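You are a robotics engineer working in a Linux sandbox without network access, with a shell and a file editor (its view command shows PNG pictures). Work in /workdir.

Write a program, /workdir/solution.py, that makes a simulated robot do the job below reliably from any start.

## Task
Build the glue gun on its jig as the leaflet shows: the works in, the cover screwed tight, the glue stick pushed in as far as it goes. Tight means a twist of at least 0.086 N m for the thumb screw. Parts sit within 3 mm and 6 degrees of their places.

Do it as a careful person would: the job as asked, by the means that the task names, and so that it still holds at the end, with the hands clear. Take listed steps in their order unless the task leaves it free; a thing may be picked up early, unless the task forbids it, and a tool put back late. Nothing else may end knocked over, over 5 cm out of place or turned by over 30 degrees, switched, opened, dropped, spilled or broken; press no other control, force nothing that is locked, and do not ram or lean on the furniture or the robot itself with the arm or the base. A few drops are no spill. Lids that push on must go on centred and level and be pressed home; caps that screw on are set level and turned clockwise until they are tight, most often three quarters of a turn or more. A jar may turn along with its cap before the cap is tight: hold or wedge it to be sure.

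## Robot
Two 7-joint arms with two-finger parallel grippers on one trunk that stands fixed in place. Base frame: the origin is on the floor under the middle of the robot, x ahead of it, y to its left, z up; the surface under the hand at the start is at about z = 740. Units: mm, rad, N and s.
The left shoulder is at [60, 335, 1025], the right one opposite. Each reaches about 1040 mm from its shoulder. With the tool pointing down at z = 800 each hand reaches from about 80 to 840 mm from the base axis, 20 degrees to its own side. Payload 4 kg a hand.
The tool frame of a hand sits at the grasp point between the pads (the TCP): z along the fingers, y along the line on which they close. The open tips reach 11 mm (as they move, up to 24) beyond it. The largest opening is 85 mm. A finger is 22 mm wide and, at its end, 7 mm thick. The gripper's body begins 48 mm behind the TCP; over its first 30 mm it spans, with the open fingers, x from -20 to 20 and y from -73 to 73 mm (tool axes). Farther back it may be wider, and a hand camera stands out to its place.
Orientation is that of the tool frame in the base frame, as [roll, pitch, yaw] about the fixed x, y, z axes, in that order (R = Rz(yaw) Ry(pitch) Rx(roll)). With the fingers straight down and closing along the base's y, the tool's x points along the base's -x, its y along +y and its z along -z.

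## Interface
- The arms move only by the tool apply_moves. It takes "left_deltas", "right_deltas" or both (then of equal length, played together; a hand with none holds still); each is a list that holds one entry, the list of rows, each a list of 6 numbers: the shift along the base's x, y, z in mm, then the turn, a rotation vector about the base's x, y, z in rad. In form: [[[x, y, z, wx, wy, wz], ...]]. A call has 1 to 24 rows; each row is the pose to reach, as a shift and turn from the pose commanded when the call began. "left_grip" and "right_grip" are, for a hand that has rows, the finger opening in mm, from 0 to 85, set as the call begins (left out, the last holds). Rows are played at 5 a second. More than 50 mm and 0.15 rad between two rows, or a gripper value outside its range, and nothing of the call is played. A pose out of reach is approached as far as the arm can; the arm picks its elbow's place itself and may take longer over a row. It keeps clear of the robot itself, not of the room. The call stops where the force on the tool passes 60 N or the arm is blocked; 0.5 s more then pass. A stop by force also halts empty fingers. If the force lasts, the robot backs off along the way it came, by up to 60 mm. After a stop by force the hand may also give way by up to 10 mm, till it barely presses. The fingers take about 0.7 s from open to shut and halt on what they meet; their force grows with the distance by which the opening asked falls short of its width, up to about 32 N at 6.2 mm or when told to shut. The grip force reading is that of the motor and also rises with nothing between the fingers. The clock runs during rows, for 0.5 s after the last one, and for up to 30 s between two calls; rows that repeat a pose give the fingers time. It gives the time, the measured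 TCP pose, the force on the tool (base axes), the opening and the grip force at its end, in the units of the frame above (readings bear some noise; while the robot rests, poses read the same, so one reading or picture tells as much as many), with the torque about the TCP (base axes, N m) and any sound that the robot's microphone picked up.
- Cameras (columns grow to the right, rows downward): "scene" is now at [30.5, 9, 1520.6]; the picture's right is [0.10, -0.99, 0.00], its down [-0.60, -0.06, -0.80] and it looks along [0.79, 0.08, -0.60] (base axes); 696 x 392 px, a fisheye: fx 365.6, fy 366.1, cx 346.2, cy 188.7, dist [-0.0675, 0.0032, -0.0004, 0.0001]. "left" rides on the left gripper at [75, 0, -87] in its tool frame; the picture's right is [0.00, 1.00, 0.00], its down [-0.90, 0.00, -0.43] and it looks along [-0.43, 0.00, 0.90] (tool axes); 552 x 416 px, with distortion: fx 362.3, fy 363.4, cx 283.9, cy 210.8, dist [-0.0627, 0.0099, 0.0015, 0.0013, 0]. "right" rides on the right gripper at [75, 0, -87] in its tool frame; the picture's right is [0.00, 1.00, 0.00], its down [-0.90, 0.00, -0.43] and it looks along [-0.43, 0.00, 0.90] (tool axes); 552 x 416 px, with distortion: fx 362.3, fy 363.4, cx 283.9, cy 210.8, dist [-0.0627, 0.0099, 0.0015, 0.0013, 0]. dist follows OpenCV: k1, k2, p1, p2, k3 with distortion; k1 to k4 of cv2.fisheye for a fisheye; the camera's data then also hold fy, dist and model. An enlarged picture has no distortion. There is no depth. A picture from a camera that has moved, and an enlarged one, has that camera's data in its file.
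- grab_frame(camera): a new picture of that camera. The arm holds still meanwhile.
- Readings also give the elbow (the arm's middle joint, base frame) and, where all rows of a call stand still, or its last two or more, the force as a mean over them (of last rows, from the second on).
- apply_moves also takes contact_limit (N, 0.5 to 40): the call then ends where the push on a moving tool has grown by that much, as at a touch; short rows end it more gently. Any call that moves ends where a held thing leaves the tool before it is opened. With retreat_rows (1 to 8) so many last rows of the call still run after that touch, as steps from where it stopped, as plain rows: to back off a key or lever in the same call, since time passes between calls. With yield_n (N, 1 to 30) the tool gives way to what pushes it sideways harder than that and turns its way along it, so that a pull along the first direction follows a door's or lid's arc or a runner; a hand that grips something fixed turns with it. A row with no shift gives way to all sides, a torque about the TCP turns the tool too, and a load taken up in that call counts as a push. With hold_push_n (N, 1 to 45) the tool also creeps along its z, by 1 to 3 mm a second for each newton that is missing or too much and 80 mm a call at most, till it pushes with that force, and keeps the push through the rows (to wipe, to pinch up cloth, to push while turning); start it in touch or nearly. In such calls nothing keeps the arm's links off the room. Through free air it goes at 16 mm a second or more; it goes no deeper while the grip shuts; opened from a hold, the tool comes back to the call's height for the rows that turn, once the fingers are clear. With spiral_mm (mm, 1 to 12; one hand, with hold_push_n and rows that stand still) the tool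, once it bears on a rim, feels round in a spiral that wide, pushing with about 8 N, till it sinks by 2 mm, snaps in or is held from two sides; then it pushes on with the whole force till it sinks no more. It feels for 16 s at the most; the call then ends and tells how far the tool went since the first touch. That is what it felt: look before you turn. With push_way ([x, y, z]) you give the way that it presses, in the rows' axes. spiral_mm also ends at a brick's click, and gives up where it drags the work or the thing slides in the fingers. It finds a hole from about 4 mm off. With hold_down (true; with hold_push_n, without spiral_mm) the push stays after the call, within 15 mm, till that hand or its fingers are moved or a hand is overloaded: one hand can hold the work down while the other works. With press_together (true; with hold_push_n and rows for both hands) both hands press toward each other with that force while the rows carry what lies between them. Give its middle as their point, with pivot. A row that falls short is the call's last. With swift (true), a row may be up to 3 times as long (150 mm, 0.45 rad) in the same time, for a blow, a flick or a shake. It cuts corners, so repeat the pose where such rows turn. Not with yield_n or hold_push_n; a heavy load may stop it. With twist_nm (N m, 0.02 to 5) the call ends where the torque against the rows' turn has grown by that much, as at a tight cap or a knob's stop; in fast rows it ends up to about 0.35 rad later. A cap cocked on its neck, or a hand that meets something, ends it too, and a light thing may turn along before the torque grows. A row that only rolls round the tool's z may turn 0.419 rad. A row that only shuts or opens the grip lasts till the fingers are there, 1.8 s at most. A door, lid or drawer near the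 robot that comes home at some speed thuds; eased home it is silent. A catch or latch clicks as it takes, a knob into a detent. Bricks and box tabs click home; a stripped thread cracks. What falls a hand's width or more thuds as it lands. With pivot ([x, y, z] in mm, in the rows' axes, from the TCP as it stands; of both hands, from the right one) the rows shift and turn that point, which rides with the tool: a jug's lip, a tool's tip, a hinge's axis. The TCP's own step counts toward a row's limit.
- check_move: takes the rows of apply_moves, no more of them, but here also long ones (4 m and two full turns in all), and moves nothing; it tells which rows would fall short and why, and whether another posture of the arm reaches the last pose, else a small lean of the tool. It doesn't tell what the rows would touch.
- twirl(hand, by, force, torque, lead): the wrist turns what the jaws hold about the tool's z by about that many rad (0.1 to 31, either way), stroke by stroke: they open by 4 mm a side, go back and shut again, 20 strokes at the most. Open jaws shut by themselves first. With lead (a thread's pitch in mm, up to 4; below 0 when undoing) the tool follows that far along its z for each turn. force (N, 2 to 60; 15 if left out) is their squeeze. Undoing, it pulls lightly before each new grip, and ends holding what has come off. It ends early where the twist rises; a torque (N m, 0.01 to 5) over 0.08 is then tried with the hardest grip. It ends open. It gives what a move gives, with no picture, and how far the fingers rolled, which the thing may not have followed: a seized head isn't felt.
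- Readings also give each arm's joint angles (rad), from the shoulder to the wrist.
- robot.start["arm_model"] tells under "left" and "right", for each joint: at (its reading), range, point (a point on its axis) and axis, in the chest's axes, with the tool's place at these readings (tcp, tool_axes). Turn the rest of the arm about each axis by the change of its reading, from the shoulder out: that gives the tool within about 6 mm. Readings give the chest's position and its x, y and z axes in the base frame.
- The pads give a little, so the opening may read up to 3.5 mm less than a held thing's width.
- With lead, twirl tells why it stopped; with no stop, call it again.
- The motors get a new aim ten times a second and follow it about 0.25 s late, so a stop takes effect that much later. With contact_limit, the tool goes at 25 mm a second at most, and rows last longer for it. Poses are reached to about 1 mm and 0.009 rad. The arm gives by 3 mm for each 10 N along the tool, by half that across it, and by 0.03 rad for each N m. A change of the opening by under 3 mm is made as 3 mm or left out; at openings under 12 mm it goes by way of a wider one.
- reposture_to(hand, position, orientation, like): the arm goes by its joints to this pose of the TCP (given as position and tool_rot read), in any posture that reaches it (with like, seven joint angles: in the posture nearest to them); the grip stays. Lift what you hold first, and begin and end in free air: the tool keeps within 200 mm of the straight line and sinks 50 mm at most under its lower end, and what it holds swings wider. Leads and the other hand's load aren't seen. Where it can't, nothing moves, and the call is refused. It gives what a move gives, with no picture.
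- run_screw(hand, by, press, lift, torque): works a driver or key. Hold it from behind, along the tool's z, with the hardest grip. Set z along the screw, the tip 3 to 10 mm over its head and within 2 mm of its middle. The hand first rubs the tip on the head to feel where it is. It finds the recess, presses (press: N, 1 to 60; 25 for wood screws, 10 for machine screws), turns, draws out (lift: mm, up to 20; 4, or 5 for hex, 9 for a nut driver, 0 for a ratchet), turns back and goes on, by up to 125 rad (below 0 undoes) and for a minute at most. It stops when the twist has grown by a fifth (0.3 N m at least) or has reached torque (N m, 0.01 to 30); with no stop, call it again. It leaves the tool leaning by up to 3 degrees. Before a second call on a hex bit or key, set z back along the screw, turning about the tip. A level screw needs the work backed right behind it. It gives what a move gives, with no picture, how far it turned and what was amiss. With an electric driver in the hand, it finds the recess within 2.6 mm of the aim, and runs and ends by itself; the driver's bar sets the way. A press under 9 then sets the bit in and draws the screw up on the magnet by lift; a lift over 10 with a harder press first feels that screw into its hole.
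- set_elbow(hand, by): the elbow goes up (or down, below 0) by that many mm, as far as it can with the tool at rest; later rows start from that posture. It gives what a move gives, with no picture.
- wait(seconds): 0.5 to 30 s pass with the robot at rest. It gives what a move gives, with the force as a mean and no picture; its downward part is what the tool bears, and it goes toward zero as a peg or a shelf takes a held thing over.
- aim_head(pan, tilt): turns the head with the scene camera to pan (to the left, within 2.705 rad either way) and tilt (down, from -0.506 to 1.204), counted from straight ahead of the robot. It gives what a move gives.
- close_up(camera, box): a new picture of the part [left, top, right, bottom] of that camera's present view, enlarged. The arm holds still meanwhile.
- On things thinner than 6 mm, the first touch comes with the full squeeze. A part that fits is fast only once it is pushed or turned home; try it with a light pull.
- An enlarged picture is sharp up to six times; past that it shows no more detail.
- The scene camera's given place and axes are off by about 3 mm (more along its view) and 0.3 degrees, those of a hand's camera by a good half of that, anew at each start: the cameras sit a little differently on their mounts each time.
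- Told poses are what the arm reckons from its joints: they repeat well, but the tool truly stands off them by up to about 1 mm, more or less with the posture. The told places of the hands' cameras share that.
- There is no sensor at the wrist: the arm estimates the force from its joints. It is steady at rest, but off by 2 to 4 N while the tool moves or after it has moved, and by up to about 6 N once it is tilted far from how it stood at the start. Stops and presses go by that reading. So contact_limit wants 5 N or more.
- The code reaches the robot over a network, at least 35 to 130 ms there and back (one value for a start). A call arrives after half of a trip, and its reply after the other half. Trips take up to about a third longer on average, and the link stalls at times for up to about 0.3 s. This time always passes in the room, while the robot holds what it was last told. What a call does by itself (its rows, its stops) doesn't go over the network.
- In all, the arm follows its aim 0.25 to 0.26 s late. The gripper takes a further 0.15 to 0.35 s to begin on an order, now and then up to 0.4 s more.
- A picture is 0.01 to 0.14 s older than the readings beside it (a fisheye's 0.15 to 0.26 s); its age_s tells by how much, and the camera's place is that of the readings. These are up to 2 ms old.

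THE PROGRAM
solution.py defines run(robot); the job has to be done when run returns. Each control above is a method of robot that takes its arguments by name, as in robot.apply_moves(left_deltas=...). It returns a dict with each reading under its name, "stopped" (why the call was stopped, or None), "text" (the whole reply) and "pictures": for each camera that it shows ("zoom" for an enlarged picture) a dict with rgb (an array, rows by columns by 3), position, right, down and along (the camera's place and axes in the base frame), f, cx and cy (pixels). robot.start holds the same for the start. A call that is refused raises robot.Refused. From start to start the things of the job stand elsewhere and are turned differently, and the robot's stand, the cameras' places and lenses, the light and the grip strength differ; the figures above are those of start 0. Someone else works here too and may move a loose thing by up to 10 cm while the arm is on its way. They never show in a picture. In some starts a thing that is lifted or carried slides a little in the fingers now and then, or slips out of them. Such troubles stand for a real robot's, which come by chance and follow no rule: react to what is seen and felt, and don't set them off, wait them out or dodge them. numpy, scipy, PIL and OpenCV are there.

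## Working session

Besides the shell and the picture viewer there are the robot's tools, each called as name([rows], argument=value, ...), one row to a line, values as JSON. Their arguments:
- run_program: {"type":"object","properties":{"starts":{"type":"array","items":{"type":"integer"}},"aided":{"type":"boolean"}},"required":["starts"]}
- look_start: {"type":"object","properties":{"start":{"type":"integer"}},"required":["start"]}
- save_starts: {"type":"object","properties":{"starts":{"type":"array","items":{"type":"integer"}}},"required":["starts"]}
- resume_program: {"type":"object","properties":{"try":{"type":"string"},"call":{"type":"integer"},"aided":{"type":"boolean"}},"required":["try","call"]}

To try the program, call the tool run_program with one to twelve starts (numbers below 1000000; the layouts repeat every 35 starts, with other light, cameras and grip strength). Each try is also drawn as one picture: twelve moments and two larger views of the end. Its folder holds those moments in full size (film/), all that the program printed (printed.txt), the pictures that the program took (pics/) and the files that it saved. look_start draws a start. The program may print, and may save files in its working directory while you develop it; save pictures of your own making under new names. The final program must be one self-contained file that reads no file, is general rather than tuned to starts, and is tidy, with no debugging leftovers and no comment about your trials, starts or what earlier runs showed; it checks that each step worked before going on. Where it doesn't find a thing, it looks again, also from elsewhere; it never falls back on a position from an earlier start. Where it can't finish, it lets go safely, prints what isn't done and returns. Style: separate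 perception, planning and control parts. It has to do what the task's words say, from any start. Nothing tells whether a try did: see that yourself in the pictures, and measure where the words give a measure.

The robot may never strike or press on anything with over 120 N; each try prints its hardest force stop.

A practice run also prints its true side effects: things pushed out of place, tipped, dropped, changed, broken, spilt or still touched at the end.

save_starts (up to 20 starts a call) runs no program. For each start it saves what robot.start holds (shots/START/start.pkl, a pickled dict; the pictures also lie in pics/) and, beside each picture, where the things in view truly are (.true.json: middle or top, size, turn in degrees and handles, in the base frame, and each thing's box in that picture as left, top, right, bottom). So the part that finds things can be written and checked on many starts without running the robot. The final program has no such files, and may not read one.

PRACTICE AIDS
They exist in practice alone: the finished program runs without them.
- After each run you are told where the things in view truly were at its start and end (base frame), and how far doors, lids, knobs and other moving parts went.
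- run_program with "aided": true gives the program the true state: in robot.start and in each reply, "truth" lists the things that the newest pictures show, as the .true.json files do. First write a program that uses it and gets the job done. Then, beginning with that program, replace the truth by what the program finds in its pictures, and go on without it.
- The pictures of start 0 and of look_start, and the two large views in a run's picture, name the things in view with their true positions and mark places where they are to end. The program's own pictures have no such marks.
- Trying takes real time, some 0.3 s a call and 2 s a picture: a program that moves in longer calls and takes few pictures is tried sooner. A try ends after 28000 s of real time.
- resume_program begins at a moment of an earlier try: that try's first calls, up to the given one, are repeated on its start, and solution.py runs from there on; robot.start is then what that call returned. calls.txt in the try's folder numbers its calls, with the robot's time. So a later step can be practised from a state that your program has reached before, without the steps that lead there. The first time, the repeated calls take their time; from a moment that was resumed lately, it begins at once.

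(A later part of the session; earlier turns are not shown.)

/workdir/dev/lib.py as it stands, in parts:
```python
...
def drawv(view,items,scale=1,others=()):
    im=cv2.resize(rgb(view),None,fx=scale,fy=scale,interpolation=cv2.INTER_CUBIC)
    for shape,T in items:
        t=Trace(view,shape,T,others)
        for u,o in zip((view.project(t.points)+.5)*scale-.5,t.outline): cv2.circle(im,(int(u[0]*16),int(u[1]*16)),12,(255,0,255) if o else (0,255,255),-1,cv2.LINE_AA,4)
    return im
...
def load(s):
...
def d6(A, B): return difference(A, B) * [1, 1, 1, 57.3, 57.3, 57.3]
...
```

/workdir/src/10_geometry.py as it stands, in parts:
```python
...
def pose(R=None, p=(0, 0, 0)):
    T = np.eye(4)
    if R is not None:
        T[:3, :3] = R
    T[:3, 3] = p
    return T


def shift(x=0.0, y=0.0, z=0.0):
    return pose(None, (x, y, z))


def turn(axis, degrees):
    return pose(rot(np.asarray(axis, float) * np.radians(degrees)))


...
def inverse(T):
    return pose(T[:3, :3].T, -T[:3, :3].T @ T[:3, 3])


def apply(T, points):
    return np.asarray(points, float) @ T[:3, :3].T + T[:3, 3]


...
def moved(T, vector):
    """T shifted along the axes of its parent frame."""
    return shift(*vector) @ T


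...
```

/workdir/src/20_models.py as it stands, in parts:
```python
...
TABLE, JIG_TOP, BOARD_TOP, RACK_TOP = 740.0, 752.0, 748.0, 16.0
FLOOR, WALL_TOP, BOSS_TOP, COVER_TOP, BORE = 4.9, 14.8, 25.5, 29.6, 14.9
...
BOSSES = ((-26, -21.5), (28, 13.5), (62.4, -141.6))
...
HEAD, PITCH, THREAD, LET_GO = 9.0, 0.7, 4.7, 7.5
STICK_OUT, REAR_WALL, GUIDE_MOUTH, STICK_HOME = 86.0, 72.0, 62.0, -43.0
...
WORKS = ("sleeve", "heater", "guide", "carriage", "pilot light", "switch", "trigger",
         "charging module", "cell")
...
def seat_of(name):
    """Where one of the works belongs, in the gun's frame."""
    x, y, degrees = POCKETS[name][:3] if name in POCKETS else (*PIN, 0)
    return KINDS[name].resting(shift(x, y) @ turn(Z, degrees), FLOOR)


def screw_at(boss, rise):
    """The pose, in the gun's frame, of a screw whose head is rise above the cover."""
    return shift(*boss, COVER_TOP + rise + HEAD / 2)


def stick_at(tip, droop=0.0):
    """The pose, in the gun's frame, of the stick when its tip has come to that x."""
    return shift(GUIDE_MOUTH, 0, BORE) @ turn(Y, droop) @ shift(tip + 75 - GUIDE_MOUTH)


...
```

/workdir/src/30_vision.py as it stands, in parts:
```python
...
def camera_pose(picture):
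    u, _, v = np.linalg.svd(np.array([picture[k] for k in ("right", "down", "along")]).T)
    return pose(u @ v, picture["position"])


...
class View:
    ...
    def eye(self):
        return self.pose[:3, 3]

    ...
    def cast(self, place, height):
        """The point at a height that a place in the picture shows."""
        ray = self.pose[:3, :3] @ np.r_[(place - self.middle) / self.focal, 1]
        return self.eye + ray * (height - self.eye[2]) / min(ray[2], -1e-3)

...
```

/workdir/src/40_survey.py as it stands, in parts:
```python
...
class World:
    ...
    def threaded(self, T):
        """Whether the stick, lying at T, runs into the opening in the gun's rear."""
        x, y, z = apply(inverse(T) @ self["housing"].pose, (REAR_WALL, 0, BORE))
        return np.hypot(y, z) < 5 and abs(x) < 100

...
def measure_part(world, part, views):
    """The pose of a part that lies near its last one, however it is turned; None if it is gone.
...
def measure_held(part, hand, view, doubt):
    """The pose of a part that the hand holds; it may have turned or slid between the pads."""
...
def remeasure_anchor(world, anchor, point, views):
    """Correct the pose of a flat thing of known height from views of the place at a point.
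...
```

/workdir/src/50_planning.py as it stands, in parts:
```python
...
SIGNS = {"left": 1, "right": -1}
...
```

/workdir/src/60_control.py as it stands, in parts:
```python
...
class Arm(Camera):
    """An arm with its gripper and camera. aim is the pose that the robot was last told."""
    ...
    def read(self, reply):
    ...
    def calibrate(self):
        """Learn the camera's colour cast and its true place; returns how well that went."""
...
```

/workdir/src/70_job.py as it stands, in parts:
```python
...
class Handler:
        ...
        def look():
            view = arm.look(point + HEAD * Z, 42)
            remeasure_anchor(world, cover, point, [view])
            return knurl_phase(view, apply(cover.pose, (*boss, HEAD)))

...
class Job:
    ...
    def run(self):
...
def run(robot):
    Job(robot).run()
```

save_starts(starts=[351,354])

```text
shots/351: start.pkl, pics/000_scene.true.json, pics/000_right.true.json, pics/000_left.true.json
shots/354: start.pkl, pics/000_scene.true.json, pics/000_right.true.json, pics/000_left.true.json
```

```bash
cd /workdir && sed -n 240,262p src/40_survey.py; sed -n 60,141p src/30_vision.py; sed -n 205,226p src/20_models.py; sed -n '/^def plan_transfer/,/^def stages_for/p' src/50_planning.py
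```

```text
def flattened(kind, T):
    """The pose near T in which a part could rest on a flat top."""
    ups = np.array([(T @ S)[:3, :3] @ rest[2, :3] for S in kind.symmetries for rest in kind.rests])
    centre = apply(T, kind.shape.centre)
    return shift(*centre) @ tipped(ups[ups[:, 2].argmax()], Z) @ shift(*-centre) @ T


def seatings(world, part):
    """The poses near a part's last one in which the gun holds it: on a pin, in a hole or a bore."""
    poses = []
    if part.name == "trigger":
        poses = [seat_of("trigger") @ turn(Z, angle) @ part.kind.rests[0]
                 for angle in range(-28, 29, 4)]
    elif part.name == "stick" and world["cover"].placed:
        poses = [stick_at(tip, droop) for tip in np.arange(STICK_HOME, REAR_WALL, 7)
                 for droop in ((0, 2.2, 4.4, 6.6) if tip > 30 else (0,))]
    elif part.kind.name == "screw" and world["cover"].placed:
        poses = [screw_at(boss, rise) for boss in BOSSES for rise in (0, 1.5, 3, THREAD, 7, 9.5)]
    poses = [world["housing"].pose @ T for T in poses]
    return [T for T in poses
            if np.linalg.norm(apply(T, part.shape.centre) - part.centre) < 12 + part.shape.reach]

        for shape, T, margin in (*self.blockers, *others):
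            back = inverse(T)
            seen[seen] = ~shape.hides(apply(back, points[seen]), apply(back, self.eye), margin)
        return seen

    def sample(self, image, points):
        place = self.project(points).astype(np.float32)
        return cv2.remap(image, place[..., 0], place[..., 1], cv2.INTER_LINEAR,
                         borderMode=cv2.BORDER_REPLICATE)


class Trace:
    """The edge points of a shape that a view shows."""

    def __init__(self, view, shape, T, others=()):
        index, points, side, outline = shape.contour(apply(inverse(T), view.eye),
                                                     lambda p: view.frames(apply(T, p)))
        seen = view.sees(apply(T, points), others)
        edge = shape.edge[index[seen]]
        self.view, self.outline, self.owner = view, outline[seen], shape.owner[edge]
        self.points, self.side = apply(T, points[seen]), side[seen] @ T[:3, :3].T
        self.along, self.length = unit(shape.span[edge]) @ T[:3, :3].T, shape.lengths[edge]
        self.pixel = view.pixel(self.points.mean(0) if len(edge) else T[:3, 3])

    def edges(self, reach):
        """Offset (mm, outward) and contrast of the likeliest edge within reach of each point."""
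        reach = max(reach, 1.5 * self.pixel)
        step = max(self.pixel / 2, reach / 24)
        count = int(np.ceil(reach / step))
        offsets = step * np.arange(-count - 6, count + 7)
        line = self.points[:, None] + self.side[:, None] * offsets[:, None]
        beside = 2 * step * self.along[:, None]
        profile = np.mean([self.view.sample(self.view.light, line + k * beside)
                           for k in range(-2, 3)], axis=0)
        slope = gaussian_filter1d(profile, 1.6, axis=1, order=1)
        level = gaussian_filter1d(profile, 4.0, axis=1) + 0.004
        sharp = np.linalg.norm(slope, axis=2)[:, 5:-5]
        contrast = 230 * np.linalg.norm(slope * level ** -0.55, axis=2)[:, 6:-6]
        before, here, after = sharp[:, :-2], sharp[:, 1:-1], sharp[:, 2:]
        offsets = offsets[6:-6]
        peak = (here > before) & (here >= after)
        merit = np.sqrt(contrast) * np.exp(-(offsets / reach) ** 2) * peak
        best = np.arange(len(merit)), merit.argmax(1)
        bend = np.minimum(before - 2 * here + after, -1e-9)[best]
        offset = offsets[best[1]] + np.clip((before - after)[best] / bend, -1, 1) * step / 2
        return offset, np.where(merit[best] > 0, contrast[best], 0)


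def fit(shapes, T, views, spread, reaches, others=(), slack=0.0, axes=np.eye(3)):
    """Refine the pose T, known to within spread, until the model's edges lie on the pictured ones.

    shapes is one shape, or one for each view. Each view may be off by slack on its own.
    spread holds three shifts and three turns, along and about the axes.
    """
    shapes = shapes if isinstance(shapes, list) else [shapes] * len(views)
    root = np.kron(np.eye(2), axes) / spread
    prior, start = root @ root.T, T
    own, play = [np.zeros(6) for _ in views], np.repeat([slack, slack / 300], 3) ** 2
    for reach in reaches:
        normal, pull, parts = prior.copy(), prior @ difference(start, T), []
        for shape, view, offset in zip(shapes, views, own):
            trace = Trace(view, shape, nudged(T, offset), others)
            A, b = np.zeros((6, 6)), np.zeros(6)
            if len(trace.points) > 5:
                error, contrast = trace.edges(reach)
                noise = 0.05 + 0.3 * trace.pixel
                weight = np.minimum(contrast / 15, 1) / (1 + (error / max(reach / 3, noise)) ** 2)
                weight *= np.where(trace.outline, 1, 0.4)
                weight *= np.where(trace.side[:, 2] < -0.2, 0.5, 1)
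                J = np.c_[trace.side, np.cross(trace.points - T[:3, 3], trace.side)]
                weighted = J.T * weight / (8 * noise ** 2)
                H = weighted @ J
                loosen = np.linalg.inv(np.eye(6) + H * play)
                A, b = loosen @ H, loosen @ (weighted @ error + H @ offset)
            normal, pull = normal + A, pull + b
            parts.append((A, b))
        step = np.linalg.solve(normal, pull)
        own = [play * (b - A @ step) for A, b in parts]
        T = nudged(T, step)
    return T


             + [Grip(shift(z=14) @ turn(Z, a), 7, (2.8, 6.3)) for a in (0, 90)]),
        Kind("trigger", trigger_shape(), [np.eye(4)],
             ((-0.015, 0.05, 1), (-0.015, 0.05, -1), (0.993, 0.113, 0), (-0.9, -0.44, 0)),
             [Grip(turn(Z, -72), 12.4, (1.5, 9)), Grip(turn(X, 90), 18, (5, 5), 4.0),
              Grip(turn(Z, 6.5) @ shift(-0.8, -21.8), 56.6, (1.5, 7), 4.0, 7.0)],
             topples=((0.57, 0.065, 0.82), (-0.57, -0.065, 0.82), (0.933, 0.106, -0.342))),
        block_kind("charging module", Shape([block(20, 10, 18, "green", 1)], (), 1.0),
                   (20, 10, 18), 1),
        Kind("cell", cell_shape(), combined(turns(Y, 24), turns(Z, 2)), (Z, Y),
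             [Grip(turn(Z, 90), 18, (20, 1.5)), Grip(np.eye(4), 65, (6, 6))], Y),
        Kind("cover", cover_shape(), [np.eye(4)], [Z],
             [Grip(shift(45.5, -55, -7.4) @ turn(Z, 100.3), 42.5, (9, 7))]),
        Kind("screw", screw_shape(), turns(Z, 24), (Z, -Z, X),
             [Grip(np.eye(4), 16, (1.5, 3.4)), Grip(shift(z=-12), 3.8, (0.5, 6))], Z),
        Kind("stick", Shape([rod(-75 * X, 75 * X, 7, "white", 0.7)], (), 1.5),
             combined(turns(X, 24), turns(Z, 2)), [Z], [Grip(shift(64), 7, (10, 1), 7)], X))}


KINDS = make_kinds()
LEVER = Kind("lever", KINDS["trigger"].shape,
             grips=[Grip(shift(6, -43) @ turn(Z, 77.5), 15, (3, 6))])
FIXTURES = ("jig", "housing", "leaflet", "left board", "right board")
def plan_transfer(kind, T, goal, stages, ground, busy_side, shunned, tight=False):
    """The first move on the best way to a goal, which may lead over stages for a new grip."""
    grasps, detour = grasps_of(kind), 9.0
    take = holding_costs(kind, [T], ground, tight, shunned)
    first = take.min(1) + grasps.costs + np.array([[1.0 * (side != busy_side)] for side in SIGNS])
    places, tables, onward = [goal], [holding_costs(kind, goal.poses, ground, True, shunned)], [0.0]
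    tables[0][[side not in goal.sides for side in SIGNS]] = np.inf
    if (first + tables[0].min(1)).min() > 1.6 * detour:
        places += stages
        tables += [holding_costs(kind, stage.poses, ground, False, shunned) for stage in stages]
        held = np.array([table.min(1) for table in tables])
        again = [holding_costs(kind, place.settled, ground, False, shunned).min(1)
                 if place.settled else row for place, row in zip(places, held)]
        steps = np.array([(held + grasps.costs + row).min((1, 2)) for row in again]) + detour
        onward = np.r_[0, np.full(len(stages), np.inf)]
        for _ in range(4):
            onward = np.minimum(onward, (steps + onward).min(1))
    totals = np.array([first + table.min(1) + rest for table, rest in zip(tables, onward)])
    if not np.isfinite(totals.min()):
        if tight:
            return None
        return plan_transfer(kind, T, goal, stages, ground, busy_side, shunned, True)
    end, arm, g = np.unravel_index(totals.argmin(), totals.shape)
    width = grasps.widths[g]
    return Transfer(list(SIGNS)[arm], width, opening_for(width, tight), grasps.poses[g],
                    T @ kind.symmetries[take[arm, :, g].argmin()],
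                    places[end].poses[0] @ kind.symmetries[tables[end][arm, :, g].argmin()],
                    places[end].anchor, end == 0, totals.min())


def plan_scoop(part, ground, busy_side, shunned):
    """A rough grip across a part that no proper one reaches, wherever the fingers fit beside it."""
    points = apply(part.pose, part.shape.points)
    middle, best = apply(part.pose, part.shape.solids[0].centre), None
    for heading, tilt in itertools.product(range(0, 360, 10), (0, 15, -15, 30, -30)):
        T = hand_pose(middle, heading) @ turn(Y, tilt)
        x, y, _ = apply(inverse(T), points).T
        y = y[abs(x) < 19]
        width = 2 * np.ceil(np.ptp(y) / 2)
        if width < 75:
            poses = np.array([T @ shift(aside, (y.min() + y.max()) / 2, bite - tip_depth(width))
                              for aside in (0, 3.5, -3.5, 7, -7) for bite in (6, 4, 2)])
            costs = ground.cramp(poses, width, width + 4) + np.tile([0, 1, 3], 5)
            costs += np.repeat([0, 1, 1, 3, 3], 3) + (tilt / 20) ** 2 + width / 10
            for side in SIGNS:
                cost = (costs + ground.strain(side, shift(z=20) @ poses) + (side != busy_side)
                        + aversion(poses, shunned[side]))
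                if cost.min() < (best.cost if best else np.inf):
                    grasp = inverse(part.pose) @ poses[cost.argmin()]
                    best = Transfer(side, width, width + 4, grasp, part.pose, None, None, False,
                                    cost.min())
    return best


def free_spot(world, part):
    """A bare spot of the table that both hands reach, well away from its edge."""
    spots = np.array(list(itertools.product((370, 410, 450), range(-200, 201, 50), [TABLE])))
    taken = np.vstack([apply(T, shape.points) for shape, T in world.bodies(part)])
    room = np.linalg.norm(spots[:, None, :2] - taken[:, :2], axis=2).min(1)
    drawback = abs(spots - (450, 0, 0)) @ (0.3, 0.1, 0)
    return spots[np.argmax(np.minimum(room, 60 + part.shape.reach) - drawback)]


def plan_rest(world, part, side, in_hand, width):
    """The pose in which a held part can be set down on a free spot without turning it over."""
    ground, spot, yaws = Ground(world, part), free_spot(world, part), np.arange(-180, 180, 15)
    centred = moved(part.pose, -part.centre)
    poses = np.array([part.kind.resting(shift(*spot) @ turn(Z, yaw) @ centred, TABLE)
                      for yaw in yaws])
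    hands = shift(z=15) @ poses @ inverse(in_hand)
    cost = np.minimum(ground.cramp(hands, width, width + 15), 30) + ground.strain(side, hands)
    return poses[np.argmin(cost + abs(yaws) / 90)]


def stages_for(world, part):
```

```bash
cd /workdir && cat > dev/replay.py <<'E'
exec(open('/workdir/dev/lib.py').read())
class Past:
    def __init__(s,run):
        s.d='/workdir/runs/'+run; s.start=pickle.load(open('/workdir/shots/%s/start.pkl'%run.split('start')[1],'rb'))
        s.calls=[int(l.split()[0]) for l in open(s.d+'/calls.txt') if 'close_up' in l]
        s.pics=dict(zip(s.calls,sorted(glob.glob(s.d+'/pics/*_zoom.png'),key=lambda p:int(p.split('/')[-1].split('_')[0]))))
        s.arms={}; s.queue=list(s.calls)
        for side in SIGNS:
            a=s.arms[side]=Arm(s,side)
            a.close_up=lambda *_,a=a: s.pic(a,s.queue.pop(0))
            def jaws(w,a=a): a.width=w; return w
            a.jaws=jaws; s.pic(a,s.queue[0]); print(side,a.calibrate(),d6(a.correction,np.eye(4)),a.gain)
    def pic(s,a,c):
        p=s.pics[c]; d=json.load(open(p[:-3]+'json')); d['rgb']=cv2.imread(p)[...,::-1]
        a.pose=camera_pose(d)@inverse(a.mount); return d
    def view(s,c,width=85,side='right'):
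        a=s.arms[side]; a.width=width; s.queue=[c]; v=a.look(0,0); v.hand=a.pose; return v
def gun_world(x,y):
    w=World(); G=shift(x+62,y-8+1.5,JIG_TOP)@turn(Z,-89.3)
    for n,T in [('housing',np.eye(4)),('jig',np.eye(4)),('cover',shift(z=COVER_TOP))]+[(n,seat_of(n)) for n in WORKS]:
        w[n].pose,w[n].placed,w[n].sure=G@T,n!='jig',True
    return w
E
cat > tmp/r354.py <<'E'
exec(open('/workdir/dev/replay.py').read())
P=Past('064_start354'); w=gun_world(628,-20)
for s,b in zip(w.screws,BOSSES): s.pose,s.placed=w['housing'].pose@screw_at(b,0),True
w['right board'].pose=shift(644,-279,TABLE)@turn(Z,-87)
views=[P.view(1100),P.view(1102)]
spot=apply(w['housing'].pose,(105,0,BORE))
print('rise',remeasure_anchor(w,w['cover'],spot,views),w['cover'].quality,w['housing'].pose)
G=w['housing'].pose; st=w['stick']
for v in views: print('looked at',apply(inverse(G),v.cast(v.size/2,767)))
for tip in (0,20,40):
    st.pose,st.sure=G@stick_at(tip),False
    T=measure_part(w,st,views); print(tip,st.quality,T is not None and (apply(inverse(G)@T,[(-75,0,0),(75,0,0)]),w.threaded(T)))
v=P.view(1104,20); print('hand 1104',apply(inverse(G)@v.hand,[(0,0,0)]),(inverse(G)@v.hand)[:3,:3])
v2=P.view(1053,7); print('hand 1053',apply(inverse(G)@v2.hand,[(0,0,0)]),(inverse(G)@v2.hand)[:3,:3])
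cv2.imwrite('tmp/a.png',np.vstack([np.hstack([drawv(x,[(st.shape,T),(w['cover'].shape,w['cover'].pose)],1.4) for x in views]),np.hstack([drawv(P.view(1048,20),[],1.4),drawv(v2,[],1.4)])])[...,::-1])
E
python tmp/r354.py
```

```text
left 0.7890015471853646 [ 0.355 -0.594  0.89  -0.084  0.027  0.024] [0.887 1.064 1.167]
right 0.795943058310152 [ 0.767 -1.533  3.01  -0.067  0.027  0.226] [0.591 0.663 0.605]
rise -0.3208099196455123 (np.float64(0.6911085561425483), np.float64(552.547361128301)) [[  0.102   0.995  -0.    697.463]
 [ -0.995   0.102  -0.     -4.694]
 [ -0.      0.      1.    752.   ]
 [  0.      0.      0.      1.   ]]
looked at [63.026 -0.085 15.   ]
looked at [67.169 40.238 15.   ]
0 (np.float64(0.716452319139997), np.float32(0.9001262), False) (array([[150.495, -12.837,   2.054],
       [  3.286,   8.605,  21.278]]), np.True_)
20 (np.float64(0.7525082959213393), np.float32(0.9314003), False) (array([[170.462, -15.824,   0.602],
       [ 23.101,   5.866,  18.326]]), np.True_)
40 (np.float64(0.6929648804778001), np.float32(0.8778511), False) (array([[187.224, -18.373,  -0.839],
       [ 39.753,   3.412,  15.828]]), np.True_)
hand 1104 [[121.62   -8.952  62.747]] [[ 0.988 -0.155 -0.002]
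 [-0.155 -0.988  0.001]
 [-0.002 -0.001 -1.   ]]
hand 1053 [[146.06  -25.366  65.117]] [[ 0.993 -0.121  0.   ]
 [-0.121 -0.993  0.003]
 [-0.    -0.003 -1.   ]]
```

View /workdir/tmp/a.png

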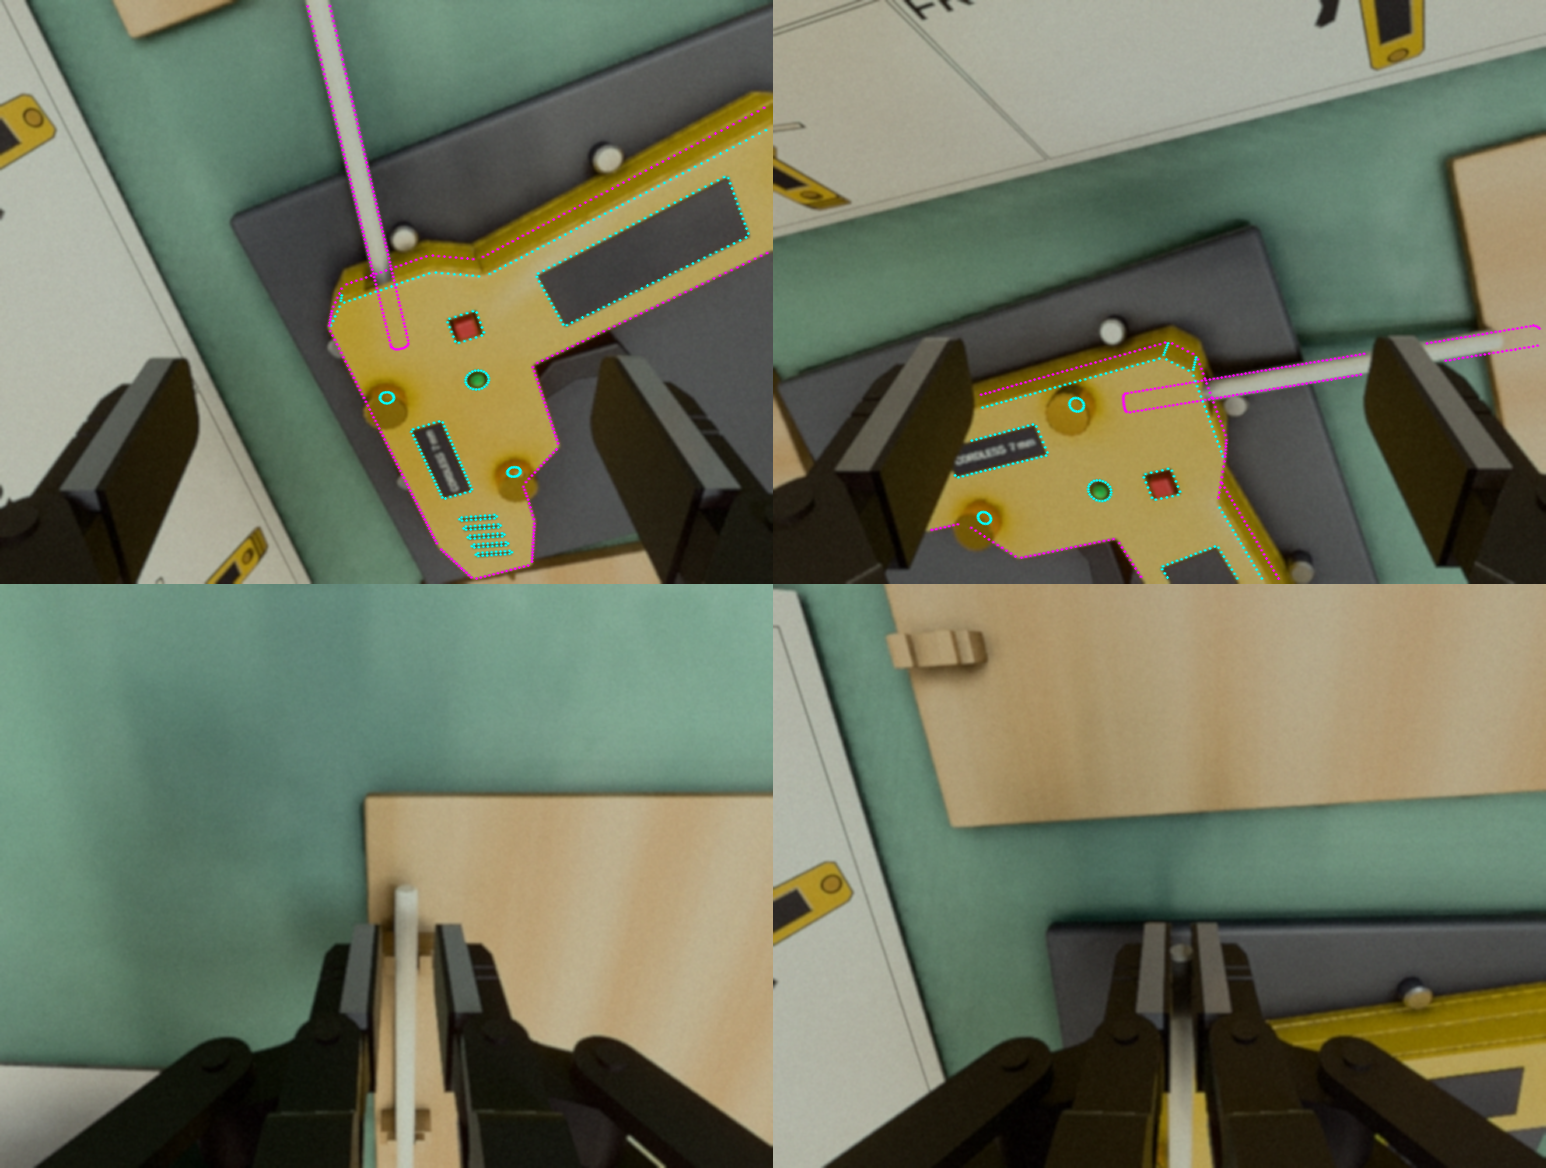

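```bash
cd /workdir && cat > tmp/r354.py <<'E'
exec(open('/workdir/dev/replay.py').read())
P=Past('064_start354')
yaw=lambda T: np.degrees(np.arctan2(T[1,0],T[0,0]))
print([c for c in P.calls if 700<c<1060])
def anchor(cs,spot,widths=85,n=3,x=628,y=-20):
    w=gun_world(x,y)
    for s,b in list(zip(w.screws,BOSSES))[:n]: s.pose,s.placed=w['housing'].pose@screw_at(b,0),True
    views=[P.view(c,widths) for c in cs]
    r=remeasure_anchor(w,w['cover'],apply(w['housing'].pose,spot),views); G=w['housing'].pose
    print(cs,'rise %.2f'%r,np.array(w['cover'].quality),G[:2,3],'yaw %.2f'%yaw(G),'hand',apply(inverse(G),views[0].hand[:3,3]),'%.2f'%yaw(inverse(G)@views[0].hand)); return w,views
anchor([1031],(*BOSSES[2],30),25);anchor([1036],(*BOSSES[2],30),25)
w,vs=anchor([1039,1041],(*BOSSES[2],30))
w2,v2=anchor([1053],(130,0,30),7)
ims=[drawv(v,[(w['cover'].shape,w['cover'].pose)],.94) for v in vs+v2]
P=Past('064_start351')
anchor([445,447],(*BOSSES[0],30),85,1,628,-70)
row=[]
for c in (459,495,530):
    w,vs=anchor([c],(*BOSSES[1],30),16,1,628,-70); v=vs[0]; print((inverse(w['housing'].pose)@v.hand)[:3,:3])
    row.append(drawv(v,[(w['cover'].shape,w['cover'].pose)],.94))
cv2.imwrite('tmp/a.png',np.vstack([np.hstack(ims),np.hstack(row)])[...,::-1])
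E
python tmp/r354.py
```

```text
left 0.7890015471853646 [ 0.355 -0.594  0.89  -0.084  0.027  0.024] [0.887 1.064 1.167]
right 0.795943058310152 [ 0.767 -1.533  3.01  -0.067  0.027  0.226] [0.591 0.663 0.605]
[710, 712, 714, 716, 718, 724, 726, 728, 733, 740, 742, 745, 813, 818, 821, 823, 825, 827, 829, 834, 841, 843, 845, 913, 918, 921, 923, 925, 927, 929, 934, 941, 943, 946, 951, 958, 960, 963, 1031, 1036, 1039, 1041, 1044, 1046, 1048, 1053]
[1031] rise 1.16 [ 0.579 59.364] [689.392 -27.792] yaw -91.16 hand [  61.52  -139.348   54.463] 171.16
[1036] rise 1.10 [ 0.587 61.105] [689.474 -27.675] yaw -91.17 hand [  61.561 -139.235   54.619] 171.14
[1039, 1041] rise 2.37 [  0.543 141.964] [689.676 -28.319] yaw -91.12 hand [  51.461 -137.445   97.201] 166.04
[1053] rise -0.34 [ 0.566 34.13 ] [687.67  -25.839] yaw -89.33 hand [126.729  -1.974  65.117] -1.76
left 0.7958024831243952 [-2.525 -2.292  1.416 -0.03   0.041 -0.083] [1.301 1.418 1.191]
right 0.8246162844882152 [-2.674 -1.365  3.504  0.168  0.048  0.091] [0.626 0.663 0.527]
[445, 447] rise 0.39 [  0.665 418.406] [690.017 -78.667] yaw -90.55 hand [-28.771 -31.546  99.289] -104.57
[459] rise 0.80 [  0.82 135.38] [690.006 -78.82 ] yaw -90.90 hand [27.448 13.014 93.342] 179.87
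[[-1.     0.002  0.003]
 [ 0.002  1.     0.004]
 [-0.003  0.004 -1.   ]]
[495] rise -3.86 [ 0.66  83.462] [691.911 -79.781] yaw -91.55 hand [27.588 12.434 93.489] -179.50
[[-1.    -0.009 -0.017]
 [-0.009  1.    -0.009]
 [ 0.017 -0.009 -1.   ]]
[530] rise -2.92 [ 0.6  68.03] [689.938 -78.668] yaw -89.53 hand [29.916 15.206 92.757] 178.00
[[-0.999  0.035 -0.021]
 [ 0.035  0.999 -0.018]
 [ 0.02  -0.019 -1.   ]]
```

```bash
cd /workdir && cat > tmp/r354.py <<'E'
exec(open('/workdir/dev/replay.py').read())
P=Past('064_start354')
yaw=lambda T: np.degrees(np.arctan2(T[1,0],T[0,0]))
def anchor(cs,spot,widths=85,n=3,x=628,y=-20,w=None):
    if w is None:
        w=gun_world(x,y)
        for s,b in list(zip(w.screws,BOSSES))[:n]: s.pose,s.placed=w['housing'].pose@screw_at(b,0),True
    views=[P.view(c,widths) for c in cs]
    r=remeasure_anchor(w,w['cover'],apply(w['housing'].pose,spot),views); G=w['housing'].pose
    print(cs,'rise %.2f'%r,np.array(w['cover'].quality),G[:2,3],'yaw %.2f'%yaw(G),'hand',apply(inverse(G),views[0].hand[:3,3]),'%.2f'%yaw(inverse(G)@views[0].hand)); return w,views
w,vs=anchor([921,923],(*BOSSES[1],30))
for cs,wd in (([934],16),([941,943],85),([951],16),([958,960],85),([963],25),([1031],25),([1036],25),([1039,1041],85)): anchor(cs,(*BOSSES[2],30),wd,w=w)
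G=w['housing'].pose; st=w['stick']; v=P.view(1053,7); ims=[]
st.pose=moved(G@shift(-105,0,6)@stick_at(STICK_OUT),30*Z); st.pose=v.hand@pose(np.round((inverse(v.hand)@st.pose)[:3,:3]),(inverse(v.hand)@st.pose)[:3,3]*(1,0,1))
print('in hand',(inverse(v.hand)@st.pose)[:3,3])
T=measure_held(st,v.hand,v,True); print(st.quality,'tip',apply(inverse(st.pose)@T,[(-75,0,0),(75,0,0)])); st.pose=T
ims.append(drawv(v,[(st.shape,T)],1.4))
w,v2=anchor([1053],(130,0,30),7,w=w); ims.append(drawv(v2[0],[(w['cover'].shape,w['cover'].pose)],1.4))
P=Past('064_start351'); row=[]
w,_=anchor([445,447],(*BOSSES[0],30),85,1,628,-70); s=w.screws[1]
v=P.view(459,16); s.pose=moved(w['housing'].pose@screw_at(BOSSES[1],LET_GO),30*Z); H=inverse(v.hand)@s.pose; print(H[:3,3]); H=pose(np.round(H[:3,:3]),H[:3,3]*(0,0,1))
for c in (459,495,530):
    v=P.view(c,16); s.pose=v.hand@H; T=measure_held(s,v.hand,v,c>459); H=inverse(v.hand)@T; print(c,np.array(s.quality).ravel(),H[:3,3],H[:3,2]); s.pose=T
    row.append(drawv(v,[(s.shape,T)],4)[450:1100,880:1395])
    anchor([c],(*BOSSES[1],30),16,w=w)
cv2.imwrite('tmp/a.png',np.vstack([np.hstack(ims)[:,:1545],np.hstack(row)])[...,::-1])
E
python tmp/r354.py
```

```text
left 0.7890015471853646 [ 0.355 -0.594  0.89  -0.084  0.027  0.024] [0.887 1.064 1.167]
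right 0.795943058310152 [ 0.767 -1.533  3.01  -0.067  0.027  0.226] [0.591 0.663 0.605]
[921, 923] rise -0.53 [  0.762 285.02 ] [690.156 -28.672] yaw -90.95 hand [ 42.031  11.959 112.3  ] -105.05
[934] rise 0.00 [0. 0.] [690.156 -28.672] yaw -90.95 hand [ -16.046 -248.952   46.938] 135.89
[941, 943] rise 0.00 [0. 0.] [690.156 -28.672] yaw -90.95 hand [ -31.43  -234.335   67.504] 135.96
[951] rise 1.57 [  0.621 271.037] [690.339 -29.489] yaw -91.08 hand [  66.054 -160.923   84.169] -75.20
[958, 960] rise 1.65 [  0.561 190.251] [690.056 -30.137] yaw -91.13 hand [  73.617 -145.38   102.804] -14.09
[963] rise 0.95 [ 0.641 85.325] [689.557 -28.197] yaw -91.23 hand [  61.533 -139.984   74.354] 171.23
[1031] rise 1.22 [ 0.577 58.862] [689.491 -28.023] yaw -91.25 hand [  61.529 -139.347   54.463] 171.26
[1036] rise 1.17 [ 0.583 60.717] [689.566 -27.908] yaw -91.26 hand [  61.556 -139.232   54.619] 171.24
[1039, 1041] rise 2.16 [  0.522 129.704] [689.724 -28.311] yaw -91.15 hand [  51.535 -137.469   97.201] 166.07
in hand [-68.294   0.     14.235]
((np.float64(0.7479202121608107), np.float64(27.97061285710876)), (np.float64(0.7431507831220554), np.float64(27.007609554557742))) tip [[-74.716   0.354   0.045]
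 [ 75.283  -0.164  -0.141]]
[1053] rise -0.19 [ 0.628 38.292] [689.072 -28.942] yaw -90.93 hand [123.655   0.111  65.117] -0.16
left 0.7958024831243952 [-2.525 -2.292  1.416 -0.03   0.041 -0.083] [1.301 1.418 1.191]
right 0.8246162844882152 [-2.674 -1.365  3.504  0.168  0.048  0.091] [0.626 0.663 0.527]
[445, 447] rise 0.39 [  0.665 418.406] [690.017 -78.667] yaw -90.55 hand [-28.771 -31.546  99.289] -104.57
[-0.254  0.586 21.745]
459 [ 0.731 19.935  0.766 21.355] [ 0.678 -0.225 21.947] [ 0.017 -0.011 -1.   ]
[459] rise 0.87 [  0.899 136.441] [690.034 -78.943] yaw -90.99 hand [27.304 13.03  93.342] 179.96
495 [ 0.675 17.513  0.684 19.888] [ 0.618 -0.289 21.963] [ 0.025 -0.013 -1.   ]
[495] rise -2.69 [ 0.602 65.457] [691.272 -78.936] yaw -91.13 hand [28.511 12.888 93.489] -179.92
530 [ 0.721 18.932  0.726 19.153] [ 0.263 -0.245 21.949] [ 0.047 -0.018 -0.999]
[530] rise -3.17 [ 0.648 68.764] [690.028 -78.522] yaw -89.87 hand [29.97  15.294 92.757] 178.34
```

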